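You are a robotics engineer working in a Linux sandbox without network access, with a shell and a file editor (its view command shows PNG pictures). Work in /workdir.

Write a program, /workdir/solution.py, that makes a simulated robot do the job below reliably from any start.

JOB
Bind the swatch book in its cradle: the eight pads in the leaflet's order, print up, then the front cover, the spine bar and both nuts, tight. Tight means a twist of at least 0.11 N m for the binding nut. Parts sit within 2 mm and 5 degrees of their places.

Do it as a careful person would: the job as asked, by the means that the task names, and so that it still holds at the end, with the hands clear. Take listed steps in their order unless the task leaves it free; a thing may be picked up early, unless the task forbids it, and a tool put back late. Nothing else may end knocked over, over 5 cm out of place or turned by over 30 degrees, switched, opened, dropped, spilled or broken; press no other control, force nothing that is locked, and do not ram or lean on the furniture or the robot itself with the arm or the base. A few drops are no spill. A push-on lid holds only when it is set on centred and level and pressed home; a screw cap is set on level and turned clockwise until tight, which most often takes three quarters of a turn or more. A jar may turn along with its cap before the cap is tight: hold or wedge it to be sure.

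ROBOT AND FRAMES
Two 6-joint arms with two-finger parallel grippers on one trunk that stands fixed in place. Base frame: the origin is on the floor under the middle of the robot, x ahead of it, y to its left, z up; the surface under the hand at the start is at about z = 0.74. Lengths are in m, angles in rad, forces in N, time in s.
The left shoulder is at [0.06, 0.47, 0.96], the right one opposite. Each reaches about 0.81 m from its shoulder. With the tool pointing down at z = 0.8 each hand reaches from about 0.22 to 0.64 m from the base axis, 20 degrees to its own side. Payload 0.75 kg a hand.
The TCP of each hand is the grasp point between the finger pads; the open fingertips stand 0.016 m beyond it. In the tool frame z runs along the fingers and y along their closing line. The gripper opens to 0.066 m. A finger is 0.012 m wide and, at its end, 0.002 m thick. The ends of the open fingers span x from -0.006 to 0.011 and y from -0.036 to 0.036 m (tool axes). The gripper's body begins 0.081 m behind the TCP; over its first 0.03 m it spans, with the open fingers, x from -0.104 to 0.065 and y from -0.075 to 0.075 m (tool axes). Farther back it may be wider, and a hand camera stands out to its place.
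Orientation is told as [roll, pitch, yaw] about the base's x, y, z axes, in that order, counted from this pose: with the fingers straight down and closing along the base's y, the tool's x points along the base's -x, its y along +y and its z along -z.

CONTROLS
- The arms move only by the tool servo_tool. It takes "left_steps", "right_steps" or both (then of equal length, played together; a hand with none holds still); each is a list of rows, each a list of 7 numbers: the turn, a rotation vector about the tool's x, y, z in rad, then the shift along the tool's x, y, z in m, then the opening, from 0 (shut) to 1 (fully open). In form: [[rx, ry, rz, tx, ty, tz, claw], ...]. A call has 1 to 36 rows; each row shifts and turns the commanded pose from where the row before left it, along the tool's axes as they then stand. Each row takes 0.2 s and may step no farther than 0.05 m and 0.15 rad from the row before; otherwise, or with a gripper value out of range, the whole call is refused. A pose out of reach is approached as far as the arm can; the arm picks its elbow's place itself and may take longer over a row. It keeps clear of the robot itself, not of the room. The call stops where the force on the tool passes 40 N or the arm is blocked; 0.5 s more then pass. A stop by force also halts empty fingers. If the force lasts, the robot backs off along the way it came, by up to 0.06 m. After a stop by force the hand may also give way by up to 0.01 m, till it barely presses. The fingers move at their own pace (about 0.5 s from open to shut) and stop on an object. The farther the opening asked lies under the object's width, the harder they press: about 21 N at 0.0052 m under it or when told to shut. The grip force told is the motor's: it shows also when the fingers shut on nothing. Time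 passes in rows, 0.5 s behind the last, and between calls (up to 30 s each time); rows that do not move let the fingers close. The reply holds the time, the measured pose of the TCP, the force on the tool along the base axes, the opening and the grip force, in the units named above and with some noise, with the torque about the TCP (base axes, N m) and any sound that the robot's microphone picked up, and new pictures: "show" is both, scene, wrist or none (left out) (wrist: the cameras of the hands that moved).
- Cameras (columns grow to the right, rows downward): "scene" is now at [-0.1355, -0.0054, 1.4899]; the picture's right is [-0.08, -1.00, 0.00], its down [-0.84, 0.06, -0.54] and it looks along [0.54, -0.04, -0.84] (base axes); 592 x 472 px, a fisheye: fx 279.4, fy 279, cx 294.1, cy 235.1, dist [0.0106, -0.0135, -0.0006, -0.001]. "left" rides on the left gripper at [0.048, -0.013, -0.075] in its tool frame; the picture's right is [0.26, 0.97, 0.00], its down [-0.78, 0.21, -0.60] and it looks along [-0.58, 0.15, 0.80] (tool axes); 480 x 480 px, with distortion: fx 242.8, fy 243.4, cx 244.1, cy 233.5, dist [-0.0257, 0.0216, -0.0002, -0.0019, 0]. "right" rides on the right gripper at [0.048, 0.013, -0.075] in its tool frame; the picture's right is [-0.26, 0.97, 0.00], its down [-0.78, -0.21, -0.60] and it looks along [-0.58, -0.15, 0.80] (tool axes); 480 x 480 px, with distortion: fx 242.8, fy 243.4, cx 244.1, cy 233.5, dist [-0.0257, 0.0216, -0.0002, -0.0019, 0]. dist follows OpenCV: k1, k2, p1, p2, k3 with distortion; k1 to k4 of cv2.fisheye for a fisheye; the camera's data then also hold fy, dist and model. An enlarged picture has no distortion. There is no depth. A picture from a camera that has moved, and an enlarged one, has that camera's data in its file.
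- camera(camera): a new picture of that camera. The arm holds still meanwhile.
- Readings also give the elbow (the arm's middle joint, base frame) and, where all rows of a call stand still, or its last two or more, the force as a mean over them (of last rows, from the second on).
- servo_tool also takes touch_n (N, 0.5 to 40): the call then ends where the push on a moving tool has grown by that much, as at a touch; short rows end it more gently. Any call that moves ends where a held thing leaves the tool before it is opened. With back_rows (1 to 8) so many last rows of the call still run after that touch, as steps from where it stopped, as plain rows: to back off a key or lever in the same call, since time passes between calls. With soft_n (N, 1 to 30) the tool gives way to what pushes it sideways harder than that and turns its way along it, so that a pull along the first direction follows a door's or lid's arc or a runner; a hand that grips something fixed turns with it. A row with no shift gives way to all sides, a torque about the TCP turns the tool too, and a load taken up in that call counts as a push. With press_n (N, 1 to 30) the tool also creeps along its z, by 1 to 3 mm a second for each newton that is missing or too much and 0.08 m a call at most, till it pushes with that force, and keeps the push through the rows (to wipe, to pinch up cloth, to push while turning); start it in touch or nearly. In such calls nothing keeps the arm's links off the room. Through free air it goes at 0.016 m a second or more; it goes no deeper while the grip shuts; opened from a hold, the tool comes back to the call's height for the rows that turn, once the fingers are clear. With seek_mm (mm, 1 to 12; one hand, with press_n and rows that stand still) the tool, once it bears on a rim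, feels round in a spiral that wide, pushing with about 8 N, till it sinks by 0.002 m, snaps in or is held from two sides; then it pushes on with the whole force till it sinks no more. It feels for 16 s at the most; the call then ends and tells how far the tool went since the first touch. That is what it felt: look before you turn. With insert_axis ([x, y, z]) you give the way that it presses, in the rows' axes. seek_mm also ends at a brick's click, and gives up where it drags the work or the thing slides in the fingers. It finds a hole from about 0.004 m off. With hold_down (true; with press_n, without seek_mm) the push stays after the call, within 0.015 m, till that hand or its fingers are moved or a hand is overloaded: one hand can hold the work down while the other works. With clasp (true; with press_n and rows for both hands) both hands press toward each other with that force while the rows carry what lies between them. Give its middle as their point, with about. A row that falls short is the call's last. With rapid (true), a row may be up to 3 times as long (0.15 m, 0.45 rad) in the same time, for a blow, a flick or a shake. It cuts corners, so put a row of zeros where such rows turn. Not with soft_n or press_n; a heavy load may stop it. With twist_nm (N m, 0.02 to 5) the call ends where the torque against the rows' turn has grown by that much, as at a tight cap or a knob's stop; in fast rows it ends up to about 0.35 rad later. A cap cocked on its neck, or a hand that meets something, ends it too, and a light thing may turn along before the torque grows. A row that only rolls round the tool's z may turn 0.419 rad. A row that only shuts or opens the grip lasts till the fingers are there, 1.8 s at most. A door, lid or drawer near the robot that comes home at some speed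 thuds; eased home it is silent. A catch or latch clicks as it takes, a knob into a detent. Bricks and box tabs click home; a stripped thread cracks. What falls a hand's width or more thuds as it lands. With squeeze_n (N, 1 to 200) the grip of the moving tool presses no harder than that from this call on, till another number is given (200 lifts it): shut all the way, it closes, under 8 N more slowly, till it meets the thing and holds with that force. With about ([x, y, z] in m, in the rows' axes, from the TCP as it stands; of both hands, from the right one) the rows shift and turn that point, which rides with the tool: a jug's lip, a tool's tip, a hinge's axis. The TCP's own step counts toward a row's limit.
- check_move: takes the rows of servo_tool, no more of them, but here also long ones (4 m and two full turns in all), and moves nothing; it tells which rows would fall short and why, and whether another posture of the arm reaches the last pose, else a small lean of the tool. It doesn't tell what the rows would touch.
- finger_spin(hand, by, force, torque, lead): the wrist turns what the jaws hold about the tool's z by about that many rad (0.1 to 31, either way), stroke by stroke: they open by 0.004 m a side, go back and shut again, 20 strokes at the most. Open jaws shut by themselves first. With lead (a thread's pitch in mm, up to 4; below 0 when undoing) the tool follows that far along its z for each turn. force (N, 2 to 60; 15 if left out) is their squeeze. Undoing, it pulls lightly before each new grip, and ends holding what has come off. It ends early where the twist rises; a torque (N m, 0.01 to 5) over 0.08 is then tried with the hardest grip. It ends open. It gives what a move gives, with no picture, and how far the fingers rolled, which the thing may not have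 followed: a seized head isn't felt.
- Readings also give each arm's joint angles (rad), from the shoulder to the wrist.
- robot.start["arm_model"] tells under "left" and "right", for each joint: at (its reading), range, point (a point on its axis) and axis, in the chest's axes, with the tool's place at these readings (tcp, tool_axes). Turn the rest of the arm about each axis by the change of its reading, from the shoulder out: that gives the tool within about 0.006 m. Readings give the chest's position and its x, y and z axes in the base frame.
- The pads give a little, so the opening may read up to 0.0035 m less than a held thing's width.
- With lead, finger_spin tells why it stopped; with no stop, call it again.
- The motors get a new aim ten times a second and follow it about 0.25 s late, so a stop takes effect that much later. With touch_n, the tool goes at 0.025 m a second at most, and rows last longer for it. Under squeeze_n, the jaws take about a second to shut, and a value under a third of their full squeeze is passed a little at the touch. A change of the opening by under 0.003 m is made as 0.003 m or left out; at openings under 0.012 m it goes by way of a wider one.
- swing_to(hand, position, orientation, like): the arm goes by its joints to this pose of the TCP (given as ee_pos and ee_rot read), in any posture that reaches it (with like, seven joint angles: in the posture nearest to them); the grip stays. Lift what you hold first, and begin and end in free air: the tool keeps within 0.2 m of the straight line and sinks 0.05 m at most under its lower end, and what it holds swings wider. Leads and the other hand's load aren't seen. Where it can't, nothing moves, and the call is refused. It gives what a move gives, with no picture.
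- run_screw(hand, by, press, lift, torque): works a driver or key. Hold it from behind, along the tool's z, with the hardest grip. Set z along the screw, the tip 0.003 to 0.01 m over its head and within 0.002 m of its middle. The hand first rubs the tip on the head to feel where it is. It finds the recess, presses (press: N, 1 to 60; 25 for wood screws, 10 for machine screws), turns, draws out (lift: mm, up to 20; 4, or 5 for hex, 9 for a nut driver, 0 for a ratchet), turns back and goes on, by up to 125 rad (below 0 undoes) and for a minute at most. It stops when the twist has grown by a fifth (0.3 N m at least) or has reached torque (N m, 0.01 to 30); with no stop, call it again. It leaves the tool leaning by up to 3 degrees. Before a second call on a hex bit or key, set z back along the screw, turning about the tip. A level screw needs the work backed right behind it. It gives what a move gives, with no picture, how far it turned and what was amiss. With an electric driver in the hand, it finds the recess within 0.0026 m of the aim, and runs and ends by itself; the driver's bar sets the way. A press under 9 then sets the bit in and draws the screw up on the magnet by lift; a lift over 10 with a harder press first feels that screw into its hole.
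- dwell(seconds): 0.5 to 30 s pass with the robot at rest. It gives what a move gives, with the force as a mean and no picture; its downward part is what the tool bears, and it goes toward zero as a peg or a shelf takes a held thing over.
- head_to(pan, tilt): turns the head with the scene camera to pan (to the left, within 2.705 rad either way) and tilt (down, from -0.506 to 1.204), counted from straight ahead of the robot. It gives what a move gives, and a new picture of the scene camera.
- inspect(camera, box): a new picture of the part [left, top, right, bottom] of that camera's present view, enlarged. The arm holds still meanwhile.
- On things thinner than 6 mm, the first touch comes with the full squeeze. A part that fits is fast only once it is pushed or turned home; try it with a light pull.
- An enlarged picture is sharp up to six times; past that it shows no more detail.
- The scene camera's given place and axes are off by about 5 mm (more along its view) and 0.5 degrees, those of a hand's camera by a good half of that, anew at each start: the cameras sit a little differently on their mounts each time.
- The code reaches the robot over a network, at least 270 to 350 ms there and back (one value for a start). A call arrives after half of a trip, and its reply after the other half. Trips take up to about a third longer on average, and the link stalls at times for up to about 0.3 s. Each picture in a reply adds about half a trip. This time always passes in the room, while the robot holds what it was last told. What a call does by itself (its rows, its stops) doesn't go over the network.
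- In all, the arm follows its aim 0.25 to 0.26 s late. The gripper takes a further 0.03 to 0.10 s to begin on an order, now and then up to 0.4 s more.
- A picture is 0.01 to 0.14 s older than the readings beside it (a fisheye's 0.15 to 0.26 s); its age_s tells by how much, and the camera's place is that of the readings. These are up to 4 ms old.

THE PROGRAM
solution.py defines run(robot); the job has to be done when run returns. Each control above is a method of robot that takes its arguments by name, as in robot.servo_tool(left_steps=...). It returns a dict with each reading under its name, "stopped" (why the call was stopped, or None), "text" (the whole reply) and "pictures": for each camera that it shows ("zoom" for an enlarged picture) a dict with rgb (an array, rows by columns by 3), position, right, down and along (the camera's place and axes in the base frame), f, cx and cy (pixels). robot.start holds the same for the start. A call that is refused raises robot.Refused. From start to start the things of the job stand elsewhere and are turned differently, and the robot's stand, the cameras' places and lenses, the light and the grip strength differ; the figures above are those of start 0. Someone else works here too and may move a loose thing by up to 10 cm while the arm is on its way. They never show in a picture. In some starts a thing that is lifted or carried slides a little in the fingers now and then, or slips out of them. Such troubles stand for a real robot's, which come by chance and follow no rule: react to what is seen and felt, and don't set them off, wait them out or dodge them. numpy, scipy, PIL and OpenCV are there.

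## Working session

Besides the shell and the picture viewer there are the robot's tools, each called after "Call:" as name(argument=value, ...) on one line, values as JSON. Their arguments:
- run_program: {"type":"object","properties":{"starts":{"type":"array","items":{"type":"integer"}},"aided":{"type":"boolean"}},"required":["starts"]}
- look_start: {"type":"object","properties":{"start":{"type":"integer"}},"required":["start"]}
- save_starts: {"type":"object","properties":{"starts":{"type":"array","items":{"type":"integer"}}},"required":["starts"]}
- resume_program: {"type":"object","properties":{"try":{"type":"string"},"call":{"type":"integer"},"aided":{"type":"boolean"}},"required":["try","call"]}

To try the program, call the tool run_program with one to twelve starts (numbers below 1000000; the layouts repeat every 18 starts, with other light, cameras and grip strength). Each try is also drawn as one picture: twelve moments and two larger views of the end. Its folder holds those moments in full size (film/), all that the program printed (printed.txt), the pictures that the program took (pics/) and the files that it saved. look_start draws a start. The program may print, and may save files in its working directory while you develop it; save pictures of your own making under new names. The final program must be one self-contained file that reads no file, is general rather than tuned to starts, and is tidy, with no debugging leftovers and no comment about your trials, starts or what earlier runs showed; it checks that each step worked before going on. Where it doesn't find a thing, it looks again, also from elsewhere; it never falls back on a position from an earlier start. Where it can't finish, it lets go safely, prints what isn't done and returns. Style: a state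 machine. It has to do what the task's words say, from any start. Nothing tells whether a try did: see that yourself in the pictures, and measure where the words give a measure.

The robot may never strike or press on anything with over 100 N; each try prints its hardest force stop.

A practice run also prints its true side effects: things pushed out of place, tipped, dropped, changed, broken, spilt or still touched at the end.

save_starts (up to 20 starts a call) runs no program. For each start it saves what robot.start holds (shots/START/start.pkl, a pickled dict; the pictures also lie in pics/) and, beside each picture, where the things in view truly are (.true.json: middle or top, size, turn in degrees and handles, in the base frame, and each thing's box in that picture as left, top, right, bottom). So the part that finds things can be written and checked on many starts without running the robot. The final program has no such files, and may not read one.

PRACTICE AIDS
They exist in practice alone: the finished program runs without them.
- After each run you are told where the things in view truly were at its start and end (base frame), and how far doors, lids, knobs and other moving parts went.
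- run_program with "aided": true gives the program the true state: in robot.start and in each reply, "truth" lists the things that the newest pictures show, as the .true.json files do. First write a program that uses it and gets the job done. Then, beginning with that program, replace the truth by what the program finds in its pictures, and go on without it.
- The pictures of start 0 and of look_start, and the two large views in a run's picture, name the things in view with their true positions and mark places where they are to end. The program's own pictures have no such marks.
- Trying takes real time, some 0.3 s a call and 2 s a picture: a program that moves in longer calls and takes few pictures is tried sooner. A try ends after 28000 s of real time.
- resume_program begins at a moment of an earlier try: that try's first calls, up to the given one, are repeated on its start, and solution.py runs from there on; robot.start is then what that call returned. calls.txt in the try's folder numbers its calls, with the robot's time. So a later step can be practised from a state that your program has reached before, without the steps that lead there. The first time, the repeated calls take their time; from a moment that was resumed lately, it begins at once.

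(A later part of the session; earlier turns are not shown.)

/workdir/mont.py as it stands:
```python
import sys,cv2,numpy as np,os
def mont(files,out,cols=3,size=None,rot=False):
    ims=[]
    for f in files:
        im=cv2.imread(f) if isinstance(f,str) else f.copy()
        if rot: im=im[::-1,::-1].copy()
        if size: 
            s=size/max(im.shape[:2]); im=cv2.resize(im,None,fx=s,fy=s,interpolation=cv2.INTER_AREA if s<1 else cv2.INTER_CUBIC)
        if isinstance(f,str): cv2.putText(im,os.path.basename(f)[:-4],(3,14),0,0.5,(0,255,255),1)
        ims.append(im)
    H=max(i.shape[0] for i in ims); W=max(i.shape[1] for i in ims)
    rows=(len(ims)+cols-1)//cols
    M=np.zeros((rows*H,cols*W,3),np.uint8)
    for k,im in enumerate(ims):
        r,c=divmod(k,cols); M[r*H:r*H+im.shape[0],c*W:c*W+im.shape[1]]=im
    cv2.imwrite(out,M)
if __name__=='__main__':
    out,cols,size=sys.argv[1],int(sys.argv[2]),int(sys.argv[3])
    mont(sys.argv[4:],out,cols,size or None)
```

```bash
cd /workdir; python3 - <<'E'
import glob,re
for d in sorted(glob.glob('runs/043_*')):
    print('==',d)
    cur=None
    for l in open(d+'/log.txt'):
        if 'stroke plan' in l:
            if cur: print('   ',' '.join(cur))
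            print('  ',l.strip()); cur=[]
        m=re.search(r'  stroke \d+ \[.*?\] \[.*?\] \[.*?\] (\S+) (\S+)',l)
        if m: cur.append('%d'%round(float(m.group(1))*100))
        m=re.search(r'  practise 1 \S+ \[.*?\] \[.*?\] (\S+)',l)
        if m: cur.append('(%d)'%round(float(m.group(1))*100))
    if cur: print('   ',' '.join(cur))
E
```

```text
== runs/043_start54
   405 stroke plan right 1.415 [33. 94. 46.]
    (4) (8) (4) (-2) 6 7 3 7 5 5 5 5 4 0 6 4 6 8 5 4 5 5 4 5 -1 6 7 3 6 7 8 3 7 2 8 9 3 8 5 8 5 5 7 7 4 6 5 1 9 6 6 29 32
   558 stroke plan right 0.0004083 [ 33. 104.  56.]
    (13) (12) (9) (10) 14 15 17 14 10 15 9 13 16 7 16 15 15 15 14 19 12 11 17 17 12 12 14 14 11 18 14 14 11 14 16 14 14 13 9 9 14 12 19 11 14 11 12 11 17 16 10 29 46 17 16 20 20 24 20 20 21 25 18 22 21 26 25 26 25 27 27 28 24 26 31 31 31 28 37 30 35 32 39 38 35 36 41 40 41 37 41 41 41 45 42
   760 stroke plan right 0.0004083 [ 33. 104.  56.]
    (17) (13) (9) (12)
   780 stroke plan right 0.0004083 [ 33. 104.  56.]
    (14) (12) (17) (8)
   800 stroke plan right 0.0004083 [ 33. 104.  56.]
    (7) (5) (6) (10)
   820 stroke plan right 0.0004083 [ 33. 104.  56.]
    (8) (7) (15) (10)
   840 stroke plan right 0.0004083 [ 33. 104.  56.]
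    (9) (11) (13) (11)
== runs/043_start55
   410 stroke plan left 0.06661 [ 33. -46. -94.]
    (18) (16) (20) (17) 22 23 21 22 25 20 23 21 24 25 23 26 23 21 23 24 25 24 19 21 20 26 26 26 23 24 21 18 22 26 18 21 25 23 21 21 25 21 23 20 21 24 23 20 19 24 28 46 35 33 38 22 31 32 36 34 40 36 41 34 32 36 41 38 42 30 38 44 38 38 41 35 41 36 39 46 45 47 36 40 47 45 46 47 48 48 47 47 (21) 42 46 48
   615 stroke plan left 0.06661 [ 33. -46. -94.]
    (-4) (12) (17) (19)
   635 stroke plan left 0.06661 [ 33. -46. -94.]
    (0) (7) (16) (15)
   655 stroke plan left 0.06661 [ 33. -46. -94.]
    (-2) (6) (8) (13)
   675 stroke plan left 0.06661 [ 33. -46. -94.]
    (-2) (2) (6) (15)
   695 stroke plan left 0.06661 [ 33. -46. -94.]
    (-6) (-2) (3) (6)
== runs/043_start56
   431 stroke plan left 3.609 [ 40. -42. -90.]
    (19) (20) (24) (21) 23 27 23 26 21 25 20 20 21 22 24 28 22 22 24 21 19 25 32 24 21 25 29 24 23 24 24 26 26 24 28 28 27 29 23 24 25 32 28 24 29 27 29 25 26 24 29 48 57
   588 stroke plan right 13.45 [50. 78. 46.]
    (9) (10) (7) (6) 14 8 20 12 19 12 12 10 14 11 20 15 13 20 19 17 12 14 10 5 20 12 13 19 15 9 12 15 19 9 15 12 17 10 11 5 15 15 14 11 5 10 12 10 15 17 13 17 15 17 15 20 8 13 17 12 15 12 16 13 14 13 11 11 19 14 13 26 20 43 34
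   745 stroke plan left 3.886 [ 40. -42. -82.]
    (21) (18) (19) (25) 61
== runs/043_start57
   475 stroke plan left 4.42 [ 40. -36. -76.]
    (14) (15) (17) (20) 19 28 23 29 18 27 22 23 22 19 16 21 (20) 20 23 20 23 22 23 23 20 14 (19) 18 19 20 19 10 29 22 22 19 17 25 23 24 27 20 18 22 23 23 18 27 21 24 22 23 18 21 22 21 16 26 25 48 18 55 53
   672 stroke plan left 15.49 [ 50.  -0. -32.]
    (12) (10) (10) (6) 7 10 9 6 (6) 12 11 8 8 8 10 14 10 7 9 8 9 13 9 11 8 11 8 10 12 5 15 7 8 9 14 7 12 13 9 13 8 16 13 10 11 8 9 9 8 11 8 6 12 14 12 12 11 12 10 (8) 11 (6) 10 (6) 11 10 8 10 (7) (10) (8) 8 9 10 8 11 12 23 19 34 26
   842 stroke plan left 4.586 [ 40. -36. -76.]
    (9) (15) (15) (18) 50
== runs/043_start58
   440 stroke plan right 12.84 [46. 36.  4.]
    (17) (17) (13) (14) 24 13 13 18 16 20 17 17 15 21 17 19 18 18 24 11 20 19 18 15 13 15 23 19 14 19 13 23 19 18 22 17 21 20 19 17 23 18 18 17 18 19 20 22 15 19 16 17 17 18 18 21 23 16 15 20 17 20 14 18 14 18 18 19 18 23 20 18 20 25 30 27 44 41
   648 stroke plan right 1.673 [40. 88. 40.]
    (5) (5) (3) (1) 3 4 6 4 5 5 3 4 6 4 9 8 5 5 5 8 6 8 3 1 6 3 8 5 8 5 6 4 6 5 5 4 7 4 6 3 4 5 6 5 6 6 5 1 6 5 7 24 6 6 5 9 6 10 8 8 16 9 11 11 10 11 14 7 12 14 14 13 16 12 10 16 16 8 15 18 18 18 15 19 10 22 21 20 25 25 19 16 22 24 24
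   850 stroke plan right 1.673 [40. 88. 40.]
    (-6) (4) (4) (5)
   870 stroke plan right 1.673 [40. 88. 40.]
    (-14) (-9) (-4) (-4)
   890 stroke plan right 1.673 [40. 88. 40.]
    (-25) (-17) (-7) (-2)
   910 stroke plan right 1.673 [40. 88. 40.]
    (-27) (-14) (-8) (-3)
   930 stroke plan right 1.673 [40. 88. 40.]
    (-19) (-16) (-7) (0)
== runs/043_start60
   455 stroke plan right 6.221 [40. 32. -8.]
    (15) (20) (13) (19) 17 23 22 19 20 21 16 21 16 17 21 22 18 19 17 20 19 22 18 22 19 20 19 21 18 19 17 19 19 16 19 23 24 22 22 16 16 19 17 21 20 18 21 18 16 15 19 19 20 20 18 20 17 19 37 45
   625 stroke plan right 0.1125 [33. 86. 38.]
    (2) (7) (1) (1) 0 5 -1 5 6 0 0 1 -2 1 2 2 2 1 -2 1 2 2 4 1 -1 4 -1 1 1 0 -1 5 4 2 4 0 4 -1 3 -1 3 6 3 6 -2 4 4 2 4 1 1 20 37
   738 stroke plan right 6.503 [40. 32. -8.]
    (20) (18) (18) (16) 43
== runs/043_start62
   686 stroke plan left 2.039 [ 40. -48. -96.]
    (26) (22) (19) (23) 25 26 24 23 24 23 25 27 26 20 25 31 25 25 23 (22) 27 24 30 24 29 25 24 25 26 26 27 26 26 (21) 17 26 25 19 26 25 23 27 25 23 29 24 28 19 21 25 31 22 26 47 52
   844 stroke plan right 1.594 [33. 98. 50.]
    (3) (8) (4) (4) 5 2 11 8 2 1 9 1 10 3 4 2 7 14 6 10 7 6 3 8 10 7 8 8 8 6 4 6 7 6 9 5 1 8 8 5 12 3 3 8 8 (4) 10 5 2 10 10 8 20 33 37
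   961 stroke plan left 2.036 [ 40. -48. -96.]
    (32) (22) (24) (20) 63
== runs/043_start65
== runs/043_start66
   400 stroke plan left 0.3682 [ 33. -46. -94.]
    (12) (16) (23) (23) 23 23 21 23 23 25 25 23 26 20 22 23 23 28 24 19 23 24 22 18 16 24 22 18 24 20 21 23 22 22 24 25 19 22 26 22 27 21 21 23 20 22 26 21 25 26 25 36 40 41
   557 stroke plan right 4.723 [40. 40.  0.]
    (21) (17) (13) (16) 16 17 21 10 12 18 21 15 23 17 18 16 19 24 17 17 17 15 17 14 14 20 25 19 20 21 19 15 16 15 15 16 20 17 15 16 13 25 20 21 19 16 15 15 14 23 14 15 28 13 27 30 32 27 37 30 25 29 25 28 30 24 28 30 29 31 34 31 36 33 31 35 33 31 37 36 31 33 34 32 30 36 32 35 42 30 32 34 34 38 40 40 31 35 35 33 36 34 43 44 39 36 45 37 42 33 32 42 41
   798 stroke plan right 4.723 [40. 40.  0.]
    (15) (15) (16) (13)
   822 stroke plan right 4.723 [40. 40.  0.]
    (20) (22) (15) (16)
   846 stroke plan right 4.723 [40. 40.  0.]
    (14) (17) (15) (19)
   870 stroke plan right 4.723 [40. 40.  0.]
    (16) (19) (16) (19)
   894 stroke plan right 4.723 [40. 40.  0.]
    (16) (19) (16) (14)
== runs/043_start69
   471 stroke plan right 26.65 [54. 34. 12.]
    (19) (16) (16) (20) 20 15 20 19 14 18 20 22 23 19 20 15 15 14 15 21 15 13 14 19 21 16 16 18 19 21 19 16 17 20 14 24 20 17 21 15 17 18 19 14 18 23 20 18 20 21 16 17 16 17 17 15 26 20 17 21 22 20 19 23 17 16 18 15 20 14 14 18 24 21 22 18 16 13 14 18 15 17 17 17 20 13 20 16 24 19 18 18 25 8 22 15 13 18 18 17 18 28 33 9 29 58 53
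   732 stroke plan right 8.052 [46. 76. 36.]
    (6) (4) (2) (4) 5 5 3 5 6 3 7 7 6 4 2 5 1 1 1 4 3 5 5 5 8 6 6 6 6 6 6 3 4 6 4 6 7 4 5 1 7 4 6 4 5 5 1 4 1 1 4 4 1 15 28 30
   851 stroke plan right 27 [54. 34. 12.]
    (26) (12) (18) (18) 42
== runs/043_start70
   465 stroke plan left 0.4376 [ 33. -40. -88.]
    (16) (18) (16) (18) 21 17 21 19 22 21 16 21 23 15 17 16 18 18 23 21 15 21 18 19 16 23 20 19 15 25 18 24 17 22 21 20 17 21 23 19 19 18 15 25 22 16 20 24 14 19 27 38 61
== runs/043_start71
   393 stroke plan left 2.33 [ 40.  10. -38.]
    (11) (4) (6) (7) 5 4 4 10 7 6 7 7 4 6 4 2 3 9 5 4 0 4 4 7 4 0 5 5 2 4 3 8 4 7 8 4 9 5 4 5 9 5 3 4 2 6 6 4 5 3 7 14 34 0 2 0 0 -2 3 3 4 4 7 7 7 4 10 6 9 3 6 9 12 13 10 7 12 17 13 14 20 14 18 14 17 20 16 19 23 22 17 21 24 22 24
   600 stroke plan left 2.33 [ 40.  10. -38.]
    (0) (9) (5) (0)
   624 stroke plan left 2.33 [ 40.  10. -38.]
    (-1) (8) (2) (1)
   648 stroke plan left 2.33 [ 40.  10. -38.]
    (0) (-3) (5) (1)
   672 stroke plan left 2.33 [ 40.  10. -38.]
    (-1) (1) (6) (8)
```

```bash
cd /workdir; grep -E "practise|stroke " runs/043_start71/log.txt | sed -n '92,135p' | cut -c1-150; echo ...;  grep -E "practise|stroke " runs/043_start71/log.txt | sed -n '176,196p' | cut -c1-150
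```

```text
 492   practise 0 0 [ 0.25 -0.07  0.43] [-0.09  3.44 -1.87] -0.2678
 493   stroke 45 [-0.54 -0.88 -0.72] [ 5.9 -6.4 -2.2] [0.23 0.14 0.06] 0.06412 0.0176
 494   practise 0 0 [ 0.27  0.15 -0.02] [ 0.02  3.5  -1.88] -0.2799
 495   stroke 46 [-0.6  -0.38 -1.51] [ 6.  -6.4 -2.3] [0.26 0.14 0.05] 0.05635 0.0176
 496   practise 0 0 [-0.38 -0.1   0.35] [-0.13  3.47 -1.74] -0.2257
 497   stroke 47 [-0.3  -0.43 -0.84] [ 6.6 -6.  -3.1] [0.23 0.11 0.04] 0.04125 0.0176
 498   practise 0 0 [ 0.43 -0.59 -0.62] [ 0.04  3.23 -1.99] -0.2599
 499   stroke 48 [-0.88 -0.89 -1.66] [ 6.6 -7.4 -2.5] [0.22 0.09 0.05] 0.05405 0.0176
 500   practise 0 0 [-0.46  0.4  -0.21] [-0.14  3.39 -2.08] -0.2714
 501   stroke 49 [-0.16  0.14 -1.01] [ 7.2 -7.3 -3.1] [0.3  0.07 0.02] 0.03119 0.0176
 502   practise 0 0 [ 0.57 -0.2   0.15] [ 0.08  3.31 -2.02] -0.2614
 503   stroke 50 [-0.59 -0.55 -1.44] [ 8.  -9.5 -3.9] [ 0.23 -0.01  0.06] 0.07258 0.0176
 504   practise 0 0 [-0.34 -0.1  -0.4 ] [-0.05  3.27 -2.18] -0.3156
 505   stroke 51 [-0.04 -0.12 -1.57] [ 5.5 -6.7 -1.7] [ 0.24 -0.02  0.12] 0.1361 0.0176
 506   practise 0 0 [ 0.21  0.46 -0.42] [ 0.03  3.45 -2.35] -0.2491
 507   stroke 52 [-0.44  0.08 -1.43] [ 7.3 -8.5 -3. ] [0.2  0.06 0.32] 0.3368 0.0176
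 508   practise 0 0 [0.39 0.12 0.23] [ 0.18  3.5  -2.26] -0.2652
 509   stroke 53 [-0.44  0.34 -0.76] [ 7.1 -7.3 -2.3] [ 0.21  0.1  -0.01] 0.001485 0.0179
 510   practise 0 0 [ 0.18 -0.13  0.25] [ 0.26  3.45 -2.16] -0.321
 511   stroke 54 [-0.12  0.09 -0.67] [ 8.2 -9.9 -3.2] [0.28 0.02 0.  ] 0.0249 0.0182
 512   practise 0 0 [ 0.01 -0.22  0.08] [ 0.26  3.36 -2.13] -0.2357
 513   stroke 55 [-0.57  0.67 -1.15] [ 7.9 -8.  -3.5] [ 0.23  0.08 -0.01] 0.003684 0.0182
 514   practise 0 0 [-0.05  0.08  0.23] [ 0.24  3.4  -2.04] -0.2436
 515   stroke 56 [-0.24  0.51 -0.47] [ 7.9 -7.4 -3.1] [ 0.26  0.08 -0.01] 0.0005444 0.0182
 516   practise 0 0 [-0.04 -0.06 -0.02] [ 0.23  3.37 -2.04] -0.2501
 517   stroke 57 [-0.5   0.34 -0.82] [ 6.4 -7.4 -3.2] [ 0.26  0.06 -0.04] -0.02401 0.0182
 518   practise 0 0 [-0.27  0.06  0.15] [ 0.12  3.39 -1.98] -0.2677
 519   stroke 58 [-0.21  0.46 -0.73] [ 6.8 -8.2 -3.1] [0.31 0.05 0.01] 0.03212 0.0182
 520   practise 0 0 [-0.22  0.03  0.49] [ 0.03  3.41 -1.79] -0.2768
 521   stroke 59 [-0.41  0.3  -0.83] [ 7.8 -7.8 -2.1] [0.22 0.08 0.02] 0.03139 0.0182
 522   practise 0 0 [ 0.09  0.   -0.4 ] [ 0.07  3.41 -1.95] -0.3563
 523   stroke 60 [-0.48  0.52 -1.03] [ 7.3 -7.8 -4.1] [0.31 0.07 0.02] 0.03524 0.0182
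 524   practise 0 0 [ 0.45 -0.58  0.12] [ 0.25  3.18 -1.9 ] -0.2698
 525   stroke 61 [-0.48  0.47 -1.4 ] [ 7.4 -8.4 -3. ] [0.28 0.11 0.02] 0.03825 0.0182
 526   practise 0 0 [-0.71  0.11 -0.01] [-0.03  3.22 -1.9 ] -0.2738
 527   stroke 62 [-0.34  0.42 -1.01] [ 9.1 -9.1 -4.5] [0.3  0.04 0.05] 0.06518 0.0182
 528   practise 0 0 [ 0.7  -0.19 -0.02] [ 0.25  3.15 -1.91] -0.2661
 529   stroke 63 [-0.47  0.5  -1.13] [ 8.4 -6.7 -3.1] [0.26 0.04 0.07] 0.07173 0.0182
 530   practise 0 0 [-0.65  0.01 -0.01] [-0.01  3.15 -1.92] -0.2785
 531   stroke 64 [-0.15  0.48 -1.3 ] [ 7.4 -8.  -2.8] [0.24 0.08 0.05] 0.06809 0.0186
 532   practise 0 0 [0.66 0.34 0.26] [ 0.25  3.29 -1.81] -0.2682
 533   stroke 65 [-0.4   0.48 -1.2 ] [ 7.9 -8.6 -4.1] [0.29 0.06 0.02] 0.03795 0.0186
 534   practise 0 0 [-0.3  -0.24  0.05] [ 0.13  3.19 -1.79] -0.2448
 535   stroke 66 [-0.25  0.27 -1.  ] [ 7.2 -7.9 -2.9] [0.28 0.03 0.08] 0.09604 0.0186
...
 576   practise 0 0 [ 0.26 -0.06  0.47] [ 0.05  3.34 -1.92] -0.2555
 577   stroke 87 [-0.03  0.33 -0.98] [ 7.2 -8.4 -3. ] [0.21 0.04 0.17] 0.1922 0.0189
 578   practise 0 0 [-0.03 -0.52 -0.16] [ 0.04  3.13 -1.98] -0.2263
 579   stroke 88 [-0.34  0.29 -1.3 ] [ 6.8 -8.2 -3.1] [0.22 0.06 0.21] 0.2299 0.0189
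 580   practise 0 0 [-0.03  0.51  0.28] [ 0.03  3.34 -1.87] -0.2623
 581   stroke 89 [-0.03  0.27 -0.79] [ 8.7 -8.7 -4. ] [0.22 0.01 0.2 ] 0.2157 0.0189
 582   practise 0 0 [ 0.17 -0.03 -0.37] [ 0.1   3.32 -2.02] -0.2772
 583   stroke 90 [ 0.    0.33 -1.16] [ 8.5 -9.  -2.9] [0.19 0.05 0.15] 0.1701 0.0189
 584   practise 0 0 [ 0.31  0.02 -0.68] [ 0.22  3.33 -2.29] -0.3123
 585   stroke 91 [-0.54  0.58 -1.23] [ 7.3 -8.5 -3.2] [0.23 0.03 0.19] 0.2092 0.0189
 586   practise 0 0 [ 0.05 -0.38  0.34] [ 0.24  3.18 -2.16] -0.2746
 587   stroke 92 [-0.2   0.08 -0.79] [ 8.1 -8.6 -3.7] [0.21 0.03 0.22] 0.2355 0.0189
 588   practise 0 0 [-0.36 -0.39  0.47] [ 0.1   3.02 -1.97] -0.2187
 589   stroke 93 [-0.3   0.42 -0.72] [ 7.1 -8.7 -3.2] [0.24 0.06 0.2 ] 0.223 0.0189
 590   practise 0 0 [-0.02  0.12 -0.4 ] [ 0.09  3.07 -2.13] -0.2838
 591   stroke 94 [-0.74  0.35 -1.54] [ 7.4 -8.6 -2.6] [ 0.24 -0.01  0.22] 0.2361 0.0189
 600 stroke plan left 2.33 [ 40.  10. -38.]
 604   practise 1 0.018 [ 0.49 -2.49  3.24] [ 0.35 -1.75  2.27] -0.003435
 606   practise 0 0.018 [-3.46 -0.27  0.03] [-2.42 -0.19  0.02] -0.2427
 608   practise 1 0.009 [ 0.49 -0.88  0.29] [ 0.69 -2.36  2.47] 0.09034
 610   practise 0 0.009 [-1.22 -1.03 -0.16] [-3.27 -0.91 -0.09] -0.2094
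```

```bash
cd /workdir; grep -E "practise|stroke " runs/043_start58/log.txt | awk '$1>=750 && $1<=790' | cut -c1-150; sed -n '/^ *76[0-9]/p' runs/043_start58/calls.txt | cut -c1-300 | head -12
```

```text
 750   practise 0 0 [-0.16 -0.82 -0.52] [ 0.63 -0.61 -0.76] -0.2051
 751   stroke 48 [-0.82 -0.35 -1.43] [ 7.3  3.5 -3.8] [0.01 0.16 0.04] 0.06159 0.0179
 752   practise 0 0 [-0.49 -0.36  1.  ] [ 0.43 -0.75 -0.36] -0.2118
 753   stroke 49 [-0.43 -0.38 -0.32] [10.1  5.4 -5.5] [0.04 0.02 0.03] 0.05281 0.0179
 754   practise 0 0 [0.16 0.25 0.14] [ 0.5  -0.65 -0.31] -0.1881
 755   stroke 50 [-0.93  0.26 -1.2 ] [ 9.3  5.4 -3.9] [-0.02  0.09  0.04] 0.06724 0.0179
 756   practise 0 0 [-0.59  0.36  0.48] [ 0.26 -0.5  -0.12] -0.2363
 757   stroke 51 [-0.82 -0.34 -1.6 ] [ 8.7  4.6 -2.3] [-0.02  0.18  0.22] 0.243 0.0179
 758   practise 0 0 [ 0.03 -0.28 -0.48] [ 0.27 -0.62 -0.31] -0.2033
 759   stroke 52 [-0.19 -0.38 -1.62] [10.1  5.4 -4.2] [0.   0.16 0.04] 0.06242 0.0187
 760   practise 0 0 [ 0.12 -0.16 -0.27] [ 0.32 -0.68 -0.41] -0.1685
 761   stroke 53 [-0.49 -0.66 -1.79] [10.1  6.1 -4.3] [0.03 0.17 0.04] 0.05684 0.0187
 762   practise 0 0 [ 0.26 -0.52  0.42] [ 0.42 -0.89 -0.25] -0.1939
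 763   stroke 54 [-0.4  -0.37 -1.14] [ 9.3  5.5 -4.8] [-0.02  0.22  0.03] 0.04802 0.0187
 764   practise 0 0 [ 0.58 -0.07 -0.24] [ 0.66 -0.92 -0.34] -0.2086
 765   stroke 55 [-1.1  -0.87 -1.44] [ 8.8  3.8 -3.4] [0.   0.1  0.07] 0.09465 0.0187
 766   practise 0 0 [0.   0.12 0.13] [ 0.66 -0.87 -0.29] -0.2092
 767   stroke 56 [-0.82 -0.71 -1.4 ] [ 9.7  5.9 -4.7] [0.   0.17 0.04] 0.05691 0.0187
 768   practise 0 0 [-0.88  0.55  0.02] [ 0.3  -0.65 -0.28] -0.2341
 769   stroke 57 [-0.67 -0.5  -1.19] [ 9.2  5.8 -3.6] [-0.01  0.17  0.08] 0.09585 0.0187
 770   practise 0 0 [-0.24 -1.09 -0.56] [ 0.21 -1.09 -0.5 ] -0.1947
 771   stroke 58 [-0.48 -0.5  -1.64] [10.6  5.3 -4.7] [-0.02  0.16  0.05] 0.076 0.0187
 772   practise 0 0 [0.42 0.63 0.04] [ 0.38 -0.84 -0.49] -0.2081
 773   stroke 59 [-0.62 -0.92 -1.31] [ 9.2  5.7 -4.6] [0.01 0.19 0.07] 0.0821 0.0187
 774   practise 0 0 [ 0.24 -0.33 -0.15] [ 0.48 -0.97 -0.55] -0.1913
 775   stroke 60 [ 0.06 -0.04 -1.2 ] [11.1  6.  -5. ] [-0.02  0.11  0.13] 0.1562 0.0187
 776   practise 0 0 [0.45 0.57 0.41] [ 0.66 -0.74 -0.39] -0.2245
 777   stroke 61 [-0.75 -0.81 -0.97] [10.2  5.8 -3.7] [-0.02  0.18  0.07] 0.08906 0.0187
 778   practise 0 0 [ 0.06 -0.2   0.67] [ 0.68 -0.82 -0.12] -0.2464
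 779   stroke 62 [-0.74 -0.79 -0.77] [ 9.6  5.4 -4.2] [0.02 0.16 0.09] 0.1086 0.0187
 780   practise 0 0 [ 0.14  0.24 -0.45] [ 0.74 -0.72 -0.3 ] -0.2017
 781   stroke 63 [-0.83 -0.8  -2.  ] [ 8.8  5.9 -4. ] [0.02 0.17 0.1 ] 0.1118 0.0187
 782   practise 0 0 [-0.2  -0.26  0.49] [ 0.66 -0.83 -0.1 ] -0.2485
 783   stroke 64 [-0.24 -0.49 -0.97] [ 9.5  5.  -5. ] [0.01 0.18 0.08] 0.1014 0.0187
 784   practise 0 0 [-0.22 -0.06 -0.08] [ 0.57 -0.85 -0.13] -0.2341
 785   stroke 65 [-0.78 -0.62 -1.47] [10.7  5.7 -4.3] [0.02 0.19 0.09] 0.1147 0.0187
 786   practise 0 0 [-0.61  0.64  0.04] [ 0.32 -0.59 -0.12] -0.2216
 787   stroke 66 [-0.01 -0.29 -1.44] [11.2  6.6 -5.3] [0.01 0.18 0.12] 0.1413 0.0187
 788   practise 0 0 [-0.04  0.28 -0.47] [ 0.31 -0.48 -0.31] -0.2386
 789   stroke 67 [-0.24 -0.45 -1.93] [10.3  6.1 -4.3] [-0.01  0.12  0.05] 0.06884 0.0191
 790   practise 0 0 [ 0.21 -0.06 -0.12] [ 0.39 -0.51 -0.36] -0.1981
760 1894.9 s servo_tool
761 1898.6 s servo_tool
762 1902.2 s servo_tool
763 1905.9 s servo_tool
764 1909.6 s servo_tool
765 1913.3 s servo_tool
766 1917.0 s servo_tool
767 1920.7 s servo_tool
768 1924.6 s servo_tool
769 1928.2 s servo_tool
```

```bash
cd /workdir; awk '$1>=574 && $1<=668' runs/043_start70/log.txt | grep -v hover | cut -c1-190; ls runs/043_start70/dev | awk -F_ '$1>=578 && $1<=668' | tr '\n' ' '
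```

```text
 574   stroke 51 [-1.52  0.1  -1.08] [-12.3   4.8   2.4] [-0.12 -0.12  0.28] 0.3821 0.0175
 575   practise 0 0 [ 0.21 -0.2  -0.08] [ 0.39 -0.27  3.08] -0.01922
 576   stroke 52 [-1.17 -0.13 -1.42] [-11.3   3.9   1.6] [-0.15 -0.09  0.52] 0.614 0.018
 578 == choose_nut ['second nut'] t=1366 real=2026
 578 nut plan 7.144 right True [45. 70. 35.]
 578 == pick ['second nut'] t=1366 real=2027
 581 above right [-1.73 -0.68 -0.08 -0.08  0.18  0.  ] 1  [254.59 254.48 232.58]
 584 down right [ 0.01  0.03 -0.16 -0.18  0.52  0.  ] 1  None
 585   sink [ 446.73 -284.07  744.43] 0.02106
 586   sink [ 447.18 -283.86  742.33] 0.03741
 587   sink [ 447.38 -283.66  740.98] 0
 587 at grasp [-0.16 -0.14  0.44  0.9   1.13 -3.49]
 588 width 0.0178
 590 held right [ 0.56 -0.24 -0.1  -0.19  1.68  0.  ] 1  None
 590 == set_nut ['second nut'] t=1392 real=2043
 594 held right [ 0.04  0.04 -0.08  0.13  1.26  0.  ] 1  None
 596   dip [557.72  57.72 810.28] 0 [-5.2 -6.2  1.1]
 597   dip [557.35  57.08 806.94] 0.6655 [-5.1 -6.2  2.3]
 598   dip [557.54  57.3  806.98] 4.7 [-5.  -7.4  4.7]
 599   dip [558.28  57.74 806.92] 7.948 [-4.6 -5.3  4.8]
 600 touch 0.01367
 604 held right [ 0.01 -0.01 -0.09 -0.05  1.32  0.  ] 1  None
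 605 book right [ 3.38  2.24 -3.28  1.05 -1.11 -0.1  -0.09 -0.09 -0.55  6.58  0.93 -1.05] 0.9841 [0.9285714285714286] [0.9]
 612   dip [589.28  39.78 822.4 ] 1.075 [1.3 2.3 1.7]
 613   dip [588.64  39.   818.15] 0.8283 [-7.4 -7.1  2.6]
 614   dip [588.9   39.06 818.19] 4.865 [-8.1 -8.8  4.3]
 615   dip [589.    39.16 818.09] 7.897 [ -8.9 -10.2   6. ]
 616 TRIAL right -0.1606 [0.54 0.24 3.65]
 629 held right [-0.01 -0.02 -0.03 -0.31  1.37  0.  ] 1  None
 630 book right [-1.    0.71 -1.3   1.52 -0.18 -1.6  -0.01 -0.06 -0.31  9.02  1.21 -0.87] 0.8793 [1.0] [1.0]
 636   dip [589.34  40.45 820.96] 0 [-6.9 -8.   0.9]
 637   dip [588.93  39.71 818.19] 1.227 [-8.3 -8.2  1.5]
 638   dip [589.49  40.39 818.15] 5.187 [-0.5 -0.5  4.3]
 639   dip [589.92  40.89 818.16] 8.017 [-5.6 -5.8  4.6]
 640 TRIAL right -0.2384 [ 0.45 -0.01  4.88]
 652 held right [ 0.    0.05 -0.09  0.07  1.84 -0.  ] 1  None
 653 book right [-0.05 -0.26  0.16  1.4   0.41  1.6   0.06 -0.11 -0.17  8.73  1.55 -1.01] 0.9216 [1.0] [1.0]
 658   dip [590.47  41.44 824.29] 0.5899 [-0.8 -0.4  3.2]
 659   dip [589.91  40.95 820.13] 0.4317 [-0.3 -0.7  2. ]
 660   dip [589.98  40.35 818.19] 2.49 [-3.6 -3.8  3.7]
 661   dip [589.95  40.34 818.05] 6.352 [-6.4 -5.7  5.4]
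 662   dip [590.22  40.55 818.07] 8.022 [0.2 1.1 6.3]
 663 TRIAL right -0.1495 [1.23 0.55 4.64]
0581_113_above.jpg 0584_114_down.jpg 0590_115_held.jpg 0594_116_held.jpg 0601_117_touch.jpg 0604_118_held.jpg 0605_119_book.jpg 0617_120_sunk.jpg 0629_121_held.jpg 0630_122_book.jpg 0641_123_sunk.jpg 0652_124_held.jpg 0653_125_book.jpg 0664_126_sunk.jpg 
```

```bash
cd /workdir/runs/043_start70/dev; python3 ../../../mont.py /workdir/tmp/m.png 2 800 0601_117_touch.jpg 0630_122_book.jpg 0641_123_sunk.jpg 0629_121_held.jpg
```

```text
(no output)
```

View /workdir/tmp/m.png

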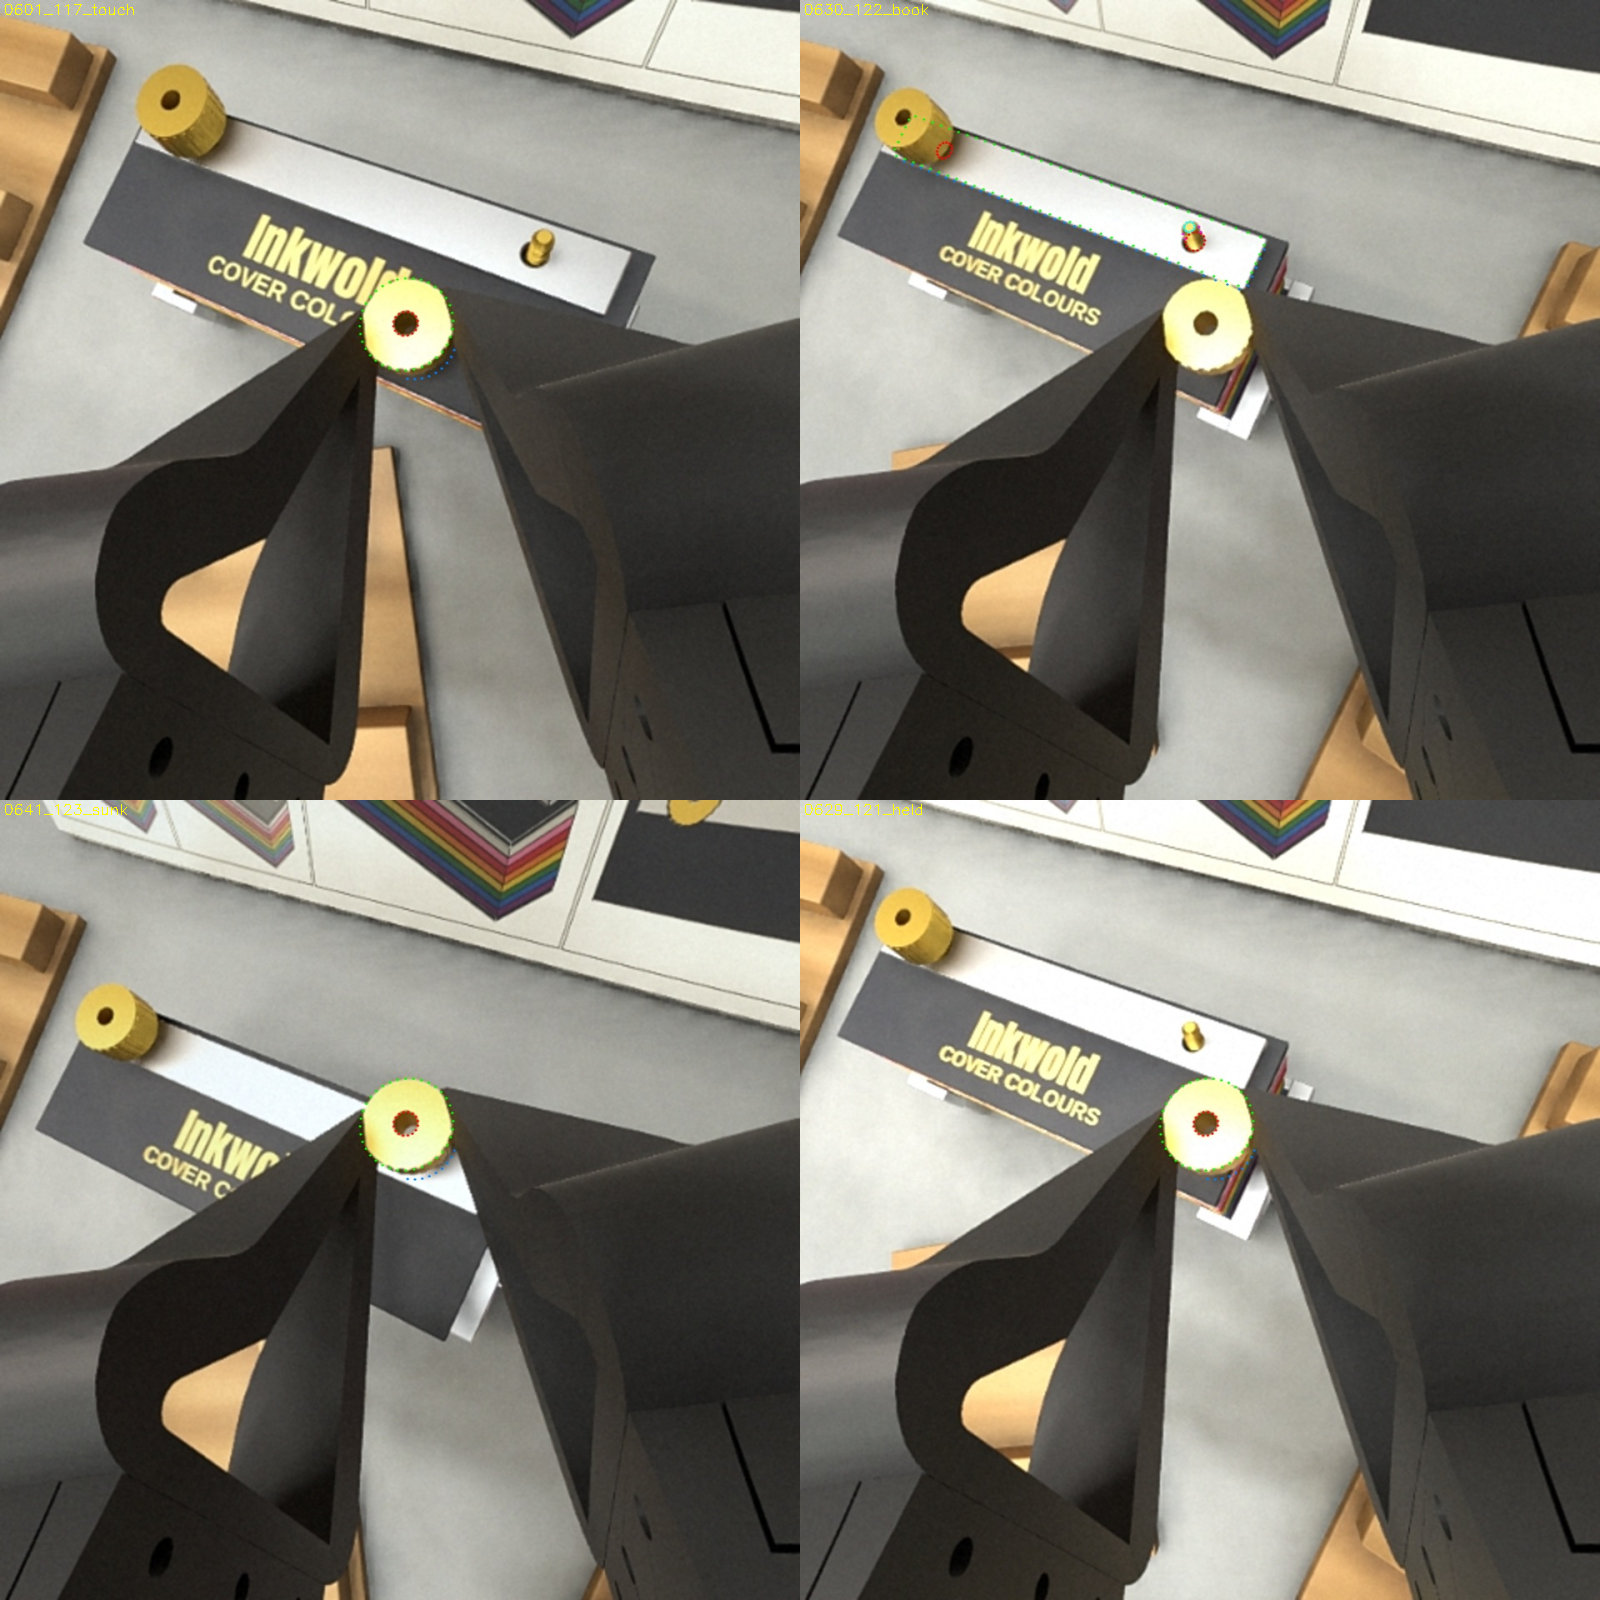

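```bash
cd /workdir; for s in 65 62; do echo == $s; grep -E "book |== check_plate|touch|TRIAL|survey \[" runs/043_start$s/log.txt | tail -n +14 | head -34 | cut -c1-170; done
```

```text
== 65
 236 == check_plate ['yellow'] t=575 real=509
 238 book right [ 0.78  0.27  0.86  0.41  1.33  1.03 -0.14  0.27 -0.07 -0.35 -2.36 -5.74] 0.9912 [0.95, 1.0] [0.9, 1.0]
 284 == check_plate ['orange'] t=677 real=598
 286 book right [ 0.22  0.3   0.19 -0.72 -2.05 -3.94  0.39 -0.21 -0.2   2.63 -4.01 -0.31] 1 [1.0, 1.0] [1.0, 1.0]
 296 == survey ['red'] t=705 real=617
 300 survey [] {'red': [0.624, -0.267, 0.764], 'pink': [0.571, 0.14, 0.764], 'white': [0.456, -0.287, 0.764], 'cover': [0.443, -0.063, 0.762], 'bar': [0.524, -0.093, 0.76
 324 == check_plate ['red'] t=765 real=670
 326 book right [-0.29  0.08 -0.39 -0.48 -0.9   2.54  0.43 -0.52 -0.77  2.03 -0.77  0.28] 0.9825 [1.0, 1.0] [1.0, 1.0]
 337 == survey ['pink'] t=798 real=693
 341 survey [] {'pink': [0.571, 0.14, 0.764], 'white': [0.518, -0.277, 0.764], 'cover': [0.444, -0.063, 0.762], 'bar': [0.524, -0.093, 0.761], 'back': [0.626, -0.064, 0.7
 368 == check_plate ['pink'] t=861 real=760
 370 book right [-0.3   0.09 -0.58  1.22  1.42 -0.46 -0.28  0.65 -0.19  3.01 -0.66 -0.12] 0.9912 [0.9583333333333334, 1.0] [1.0, 1.0]
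 391 == check_plate ['white'] t=905 real=798
 393 book right [ 0.21 -0.05  0.12  0.1  -0.28  1.99  0.16  0.03 -0.12  0.33 -1.42  5.16] 1 [0.95, 1.0] [0.9, 1.0]
 408 == survey ['cover'] t=937 real=821
 412 survey [] {'cover': [0.443, -0.068, 0.762], 'bar': [0.524, -0.093, 0.761], 'back': [0.626, -0.064, 0.765]} []
 414 book right [-0.1  -0.36  0.6   0.24  1.82 -1.99 -0.02  0.08 -0.37  0.55  0.17  4.44] 1 [1.0, 1.0] [1.0, 1.0]
 438 == check_plate ['cover'] t=1009 real=895
 440 book right [ 0.28  0.31  0.07 -0.13  0.67  0.35  0.33 -0.86 -0.91  1.56  1.72 -1.3 ] 0.9737 [1.0, 1.0] [1.0, 1.0]
 454 == survey ['bar'] t=1040 real=918
 458 survey [] {'bar': [0.53, -0.103, 0.761], 'back': [0.626, -0.064, 0.766]} []
 460 book right [-0.01 -0.85 -0.32 -0.35  0.59 -2.26 -0.03 -0.95 -1.04 -0.71 -0.57 -0.92] 0.9912 [1.0, 1.0] [1.0, 1.0]
 501 == check_plate ['bar'] t=1134 real=1063
 503 book right [ 0.23  1.31  0.95 -0.75  0.81  7.46  0.05 -0.09  0.03 -3.92  0.32  4.83] 0.9875 [0.9285714285714286, 1.0] [0.9, 1.0]
 503 == survey ['first nut'] t=1136 real=1069
 507 survey [] {'back': [0.627, -0.065, 0.766]} [array([ 681.45, -387.64,  751.8 ]), array([ 572.41, -446.78,  751.77])]
 536 touch -4.911
 541 book right [  2.12  -0.97   1.32   0.03   1.87 -10.5   -0.23  -0.16   0.32   1.2    3.91   0.47] 0.9677 [1.0] [1.0]
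 553 TRIAL right -0.1699 [ 0.35  0.15 -5.86]
 567 book right [-0.01 -0.12  0.59  0.17  1.13 -7.12 -0.21 -0.13  0.21  1.94  2.25  0.52] 0.913 [1.0] [1.0]
 579 TRIAL right -0.4228 [ 0.34  0.71 -6.36]
 593 book right [-0.19 -0.04  0.55  0.17  0.6   5.94 -0.21 -0.01  0.33  0.74  2.11  0.85] 0.9333 [1.0] [1.0]
 606 TRIAL right -0.6036 [ 1.82  0.69 -6.69]
 620 book right [ 0.55 -0.08  0.2   0.22  0.5   2.49 -0.21 -0.05  0.24  1.48  1.48  0.86] 1 [1.0] [1.0]
== 62
 191 book right [-0.11  0.39  0.43 -2.36  1.68  2.43 -0.59 -0.97 -0.41  3.67 -0.51 -1.11] 0.9737 [1.0, 1.0] [1.0, 1.0]
 222 == check_plate ['yellow'] t=494 real=454
 224 book right [ 1.   -0.11 -1.86 -2.44 -2.72  0.59  0.49 -0.94 -0.36 -4.1  -5.24  0.01] 0.9912 [0.975, 1.0] [1.0, 1.0]
 227 book left [ 0.01 -0.63  1.2  -1.35 -2.5   2.16  0.61 -0.77 -0.23 -1.23 -0.59 -1.79] 0.9737 [1.0, 0.975] [1.0, 0.9]
 257 == check_plate ['orange'] t=572 real=517
 259 book left [ 0.03  0.59  0.81  0.26 -0.65 -2.08 -0.31 -0.47 -0.83  5.35  0.88 -0.  ] 0.9912 [1.0, 0.9117647058823529] [1.0, 0.8]
 262 book right [-0.65  0.08 -0.68 -1.04  0.18 -0.41 -0.3  -0.51  0.03  2.98  0.02  0.66] 1 [0.8823529411764706, 1.0] [1.0, 1.0]
 292 == check_plate ['red'] t=648 real=581
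 294 book right [ 0.1  -0.16  0.02 -0.34 -1.05  2.22  0.52 -0.38 -0.66  5.39 -4.39 -4.05] 1 [1.0, 1.0] [1.0, 1.0]
 297 book left [-0.12 -0.6  -0.26  0.5  -0.49 -2.36  0.52 -0.24 -0.15  3.27  1.71 -5.38] 1 [1.0, 0.9333333333333333] [1.0, 0.9]
 328 == check_plate ['pink'] t=732 real=657
 330 book left [ 0.22  0.23  0.12  0.19  0.41 -0.95 -0.41 -0.18 -0.76  2.04  3.25  1.21] 1 [1.0, 0.9583333333333334] [1.0, 0.9]
 333 book right [-0.35  0.85 -0.01  0.43  0.3   1.29 -0.09 -0.17  0.05  7.52  1.1   2.32] 0.9825 [1.0, 0.9] [1.0, 0.9]
 358 == check_plate ['white'] t=794 real=711
 360 book right [ 0.9  -0.31 -1.05 -0.31 -1.85  1.36  0.44 -0.38 -0.56 -3.18 -6.31 -3.61] 0.9825 [0.95, 1.0] [0.9, 1.0]
 389 == check_plate ['cover'] t=848 real=787
 391 book right [-0.95 -0.14  0.71 -0.31 -0.11 -1.79  0.52 -0.76 -0.69  0.24 -3.14 -1.77] 0.9649 [1.0, 1.0] [1.0, 1.0]
 407 == survey ['bar'] t=880 real=810
 411 survey [] {'bar': [0.404, -0.042, 0.761], 'back': [0.518, -0.005, 0.765]} []
 413 book left [-0.18 -0.64  0.21  0.03 -1.43 -2.59  0.09 -0.67 -0.52  4.33 -2.    2.12] 1 [1.0, 0.8125] [1.0, 0.7]
 440 == check_plate ['bar'] t=954 real=919
 442 book left [-0.41  0.1  -0.99 -0.67  0.48  0.22 -0.35 -0.53 -0.73 -0.48  2.15  2.13] 1 [1.0, 0.7857142857142857] [1.0, 0.7]
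 442 == survey ['first nut'] t=956 real=921
 446 survey [] {'back': [0.518, -0.005, 0.764]} [array([ 511.76, -366.42,  751.77]), array([ 433.04, -384.48,  751.85])]
 466 touch -0.2155
 471 book right [ 0.24  1.1   0.67 -0.79  0.13  1.35  0.08 -0.54 -0.3  -0.61 -1.08  6.28] 1 [0.9285714285714286] [0.9]
 481 TRIAL right 0.2167 [ 1.14 -0.03 -1.1 ]
 495 book right [-0.27  0.68  0.96 -0.85  0.47 -4.64  0.08 -0.58 -0.32 -0.27 -0.7   5.98] 1 [1.0] [1.0]
 509 TRIAL right -3.389 [1.58 0.81 1.63]
 522 book right [ 1.06 -0.8  -0.11 -0.75  0.37  1.05 -0.02 -0.44 -0.14 -1.08 -0.08  5.11] 1 [1.0] [1.0]
 533 TRIAL right 0.6166 [ 1.92 -0.01 -2.26]
 547 book right [ 0.41  0.73 -0.04 -0.    0.02 -3.06  0.15 -0.03 -0.22 -0.65 -0.64 -0.02] 1 [0.9285714285714286] [0.9]
 557 TRIAL right 0.7464 [-0.64 -0.2  -2.37]
 570 book right [-0.18 -0.34 -0.27 -0.03 -0.27  2.23  0.12  0.01 -0.17 -0.59 -0.9   0.14] 1 [0.9230769230769231] [1.0]
```

```bash
cd /workdir; python3 - <<'E'
import glob,re
for d in sorted(glob.glob('runs/043_*')):
    out=[];st=None
    for l in open(d+'/log.txt'):
        m=re.search(r"== (\w+) \['([\w ]+)'\]",l)
        if m: st=m.groups()
        m=re.search(r'book (\w+) \[(.*?)\]',l)
        if m: out.append('%s%s:%s:%.1f'%(m.group(1)[0],'' if st[0]!='choose_plate' else '*',st[1][:3],float(m.group(2).split()[2])))
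        m=re.search(r'touch (\S+)',l)
        if m: out.append('T%.1f'%float(m.group(1)))
    print(d[-2:],' '.join(out[:30]))
E
```

```text
54 r*:pur:1.4 r:pur:-0.7 r:blu:-0.9 r:gre:-0.0 r:yel:0.6 r:ora:-0.5 r:red:0.1 r:pin:0.4 r:whi:0.1 r:cov:0.2 r:bar:-1.4 T-0.7 r:fir:0.6 T-0.1 r:sec:0.7
55 r*:pur:2.5 r:pur:-1.3 l*:blu:-1.8 l:blu:-0.6 l:gre:0.1 l:yel:0.2 l:ora:-0.5 r*:red:1.9 r:red:1.3 l*:pin:-2.9 l:pin:0.1 r*:whi:0.7 r:whi:0.6 l*:cov:-1.0 l:cov:-0.7 l*:bar:0.4 l:bar:0.4 T-0.1 r:fir:0.4
56 l*:pur:-1.1 l:pur:-0.2 l:blu:0.1 l:gre:0.3 l:yel:-0.7 l:ora:0.7 l:red:0.4 l:pin:0.2 l:whi:-0.1 l:cov:-0.0 l:bar:-0.1 T-2.3 l:fir:-0.7 T-0.9 r:sec:0.3
57 l*:pur:-0.0 l:pur:-0.4 l:blu:0.7 l:gre:0.3 l:yel:-0.8 l:ora:0.2 l:red:0.7 l:pin:-0.3 l:whi:-0.1 l:cov:0.2 l:bar:-0.4 T-0.9 l:fir:-0.9 T0.8 l:sec:-0.6
58 r*:pur:1.9 r:pur:-0.9 r:blu:-1.3 l*:gre:-1.0 l:gre:0.1 r*:yel:2.0 r:yel:-0.5 r:ora:0.6 r:red:-0.6 r:pin:-0.9 r:whi:0.6 r:cov:-1.5 r:bar:1.7 T-1.6 r:fir:0.4 T-1.9 r:sec:0.7
60 r*:pur:1.6 r:pur:-1.3 r:blu:0.1 r:gre:-0.7 r:yel:-0.4 r:ora:0.4 r:red:0.5 r:pin:-0.6 r:whi:0.1 r:cov:0.7 r:bar:-0.7 T-1.7 r:fir:0.3 r:fir:-0.2 T-1.5 r:sec:0.6
62 r*:pur:1.9 r*:pur:1.9 r:pur:-1.3 l*:blu:-0.9 l:blu:0.3 l:gre:0.2 r*:yel:0.4 r:yel:-1.9 l*:ora:1.2 l:ora:0.8 r*:red:-0.7 r:red:0.0 l*:pin:-0.3 l:pin:0.1 r*:whi:-0.0 r:whi:-1.1 r:cov:0.7 l*:bar:0.2 l:bar:-1.0 T-0.2 r:fir:0.7 r:fir:1.0 r:fir:-0.1 r:fir:-0.0 r:fir:-0.3 r:fir:0.1 T-2.6 r:fir:-0.1 T-1.4 r:sec:0.1
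65 r*:pur:-0.3 r:pur:-0.5 r:blu:0.3 r:gre:-0.7 r:yel:0.9 r:ora:0.2 r:red:-0.4 r:pin:-0.6 r:whi:0.1 r*:cov:0.6 r:cov:0.1 r*:bar:-0.3 r:bar:0.9 T-4.9 r:fir:1.3 r:fir:0.6 r:fir:0.6 r:fir:0.2 r:fir:0.7 r:fir:0.3 T-8.6 T-6.8 T-7.2 T-6.9 T-7.1
66 r*:pur:1.2 r:pur:-0.9 l*:blu:-1.2 l:blu:-0.2 l:gre:0.4 l:yel:-0.5 l:ora:0.7 r*:red:0.5 r:red:-0.2 l*:pin:-0.2 l:pin:-2.5 r*:whi:2.1 r:whi:3.0 l*:cov:-3.1 l:cov:-0.3 l:bar:-0.2 T-1.3 r:fir:0.8 T-0.9 r:sec:-0.5
69 r*:pur:0.4 r:pur:-1.2 r:blu:0.1 r:gre:0.7 r:yel:1.0 r:ora:-1.0 r:red:-0.5 r:pin:-0.7 r:whi:0.3 r:cov:0.2 r:bar:0.7 T-0.6 r:fir:-0.2 T0.0 r:sec:-0.8
70 l*:pur:1.5 l:pur:-0.9 l:blu:-0.2 l:gre:-0.2 l:yel:-0.2 l:ora:-0.2 l:red:0.2 l:pin:-0.3 l:whi:0.3 l:cov:-0.9 l:bar:-0.3 T0.6 l:fir:0.8 T0.0 r:sec:-3.3 r:sec:-1.3 r:sec:0.2 r:sec:-0.3 r:sec:0.6 r:sec:-0.8 T4.9 r:sec:-0.4 r:sec:-0.1 r:sec:0.5 r:sec:-0.2 r:sec:0.9 r:sec:-0.6 T4.6 r:sec:-0.3 r:sec:-0.4
71 r*:pur:1.9 r:pur:-0.6 l*:blu:-2.2 l:blu:0.7 l:gre:-0.6 r*:yel:1.4 r:yel:-0.3 l*:ora:-1.0 l:ora:0.4 r*:red:1.8 r:red:-0.7 l*:pin:-1.3 l:pin:-0.2 r*:whi:1.0 r:whi:0.0 r:cov:0.3 r:bar:0.2 T-2.0 r:fir:0.0
```

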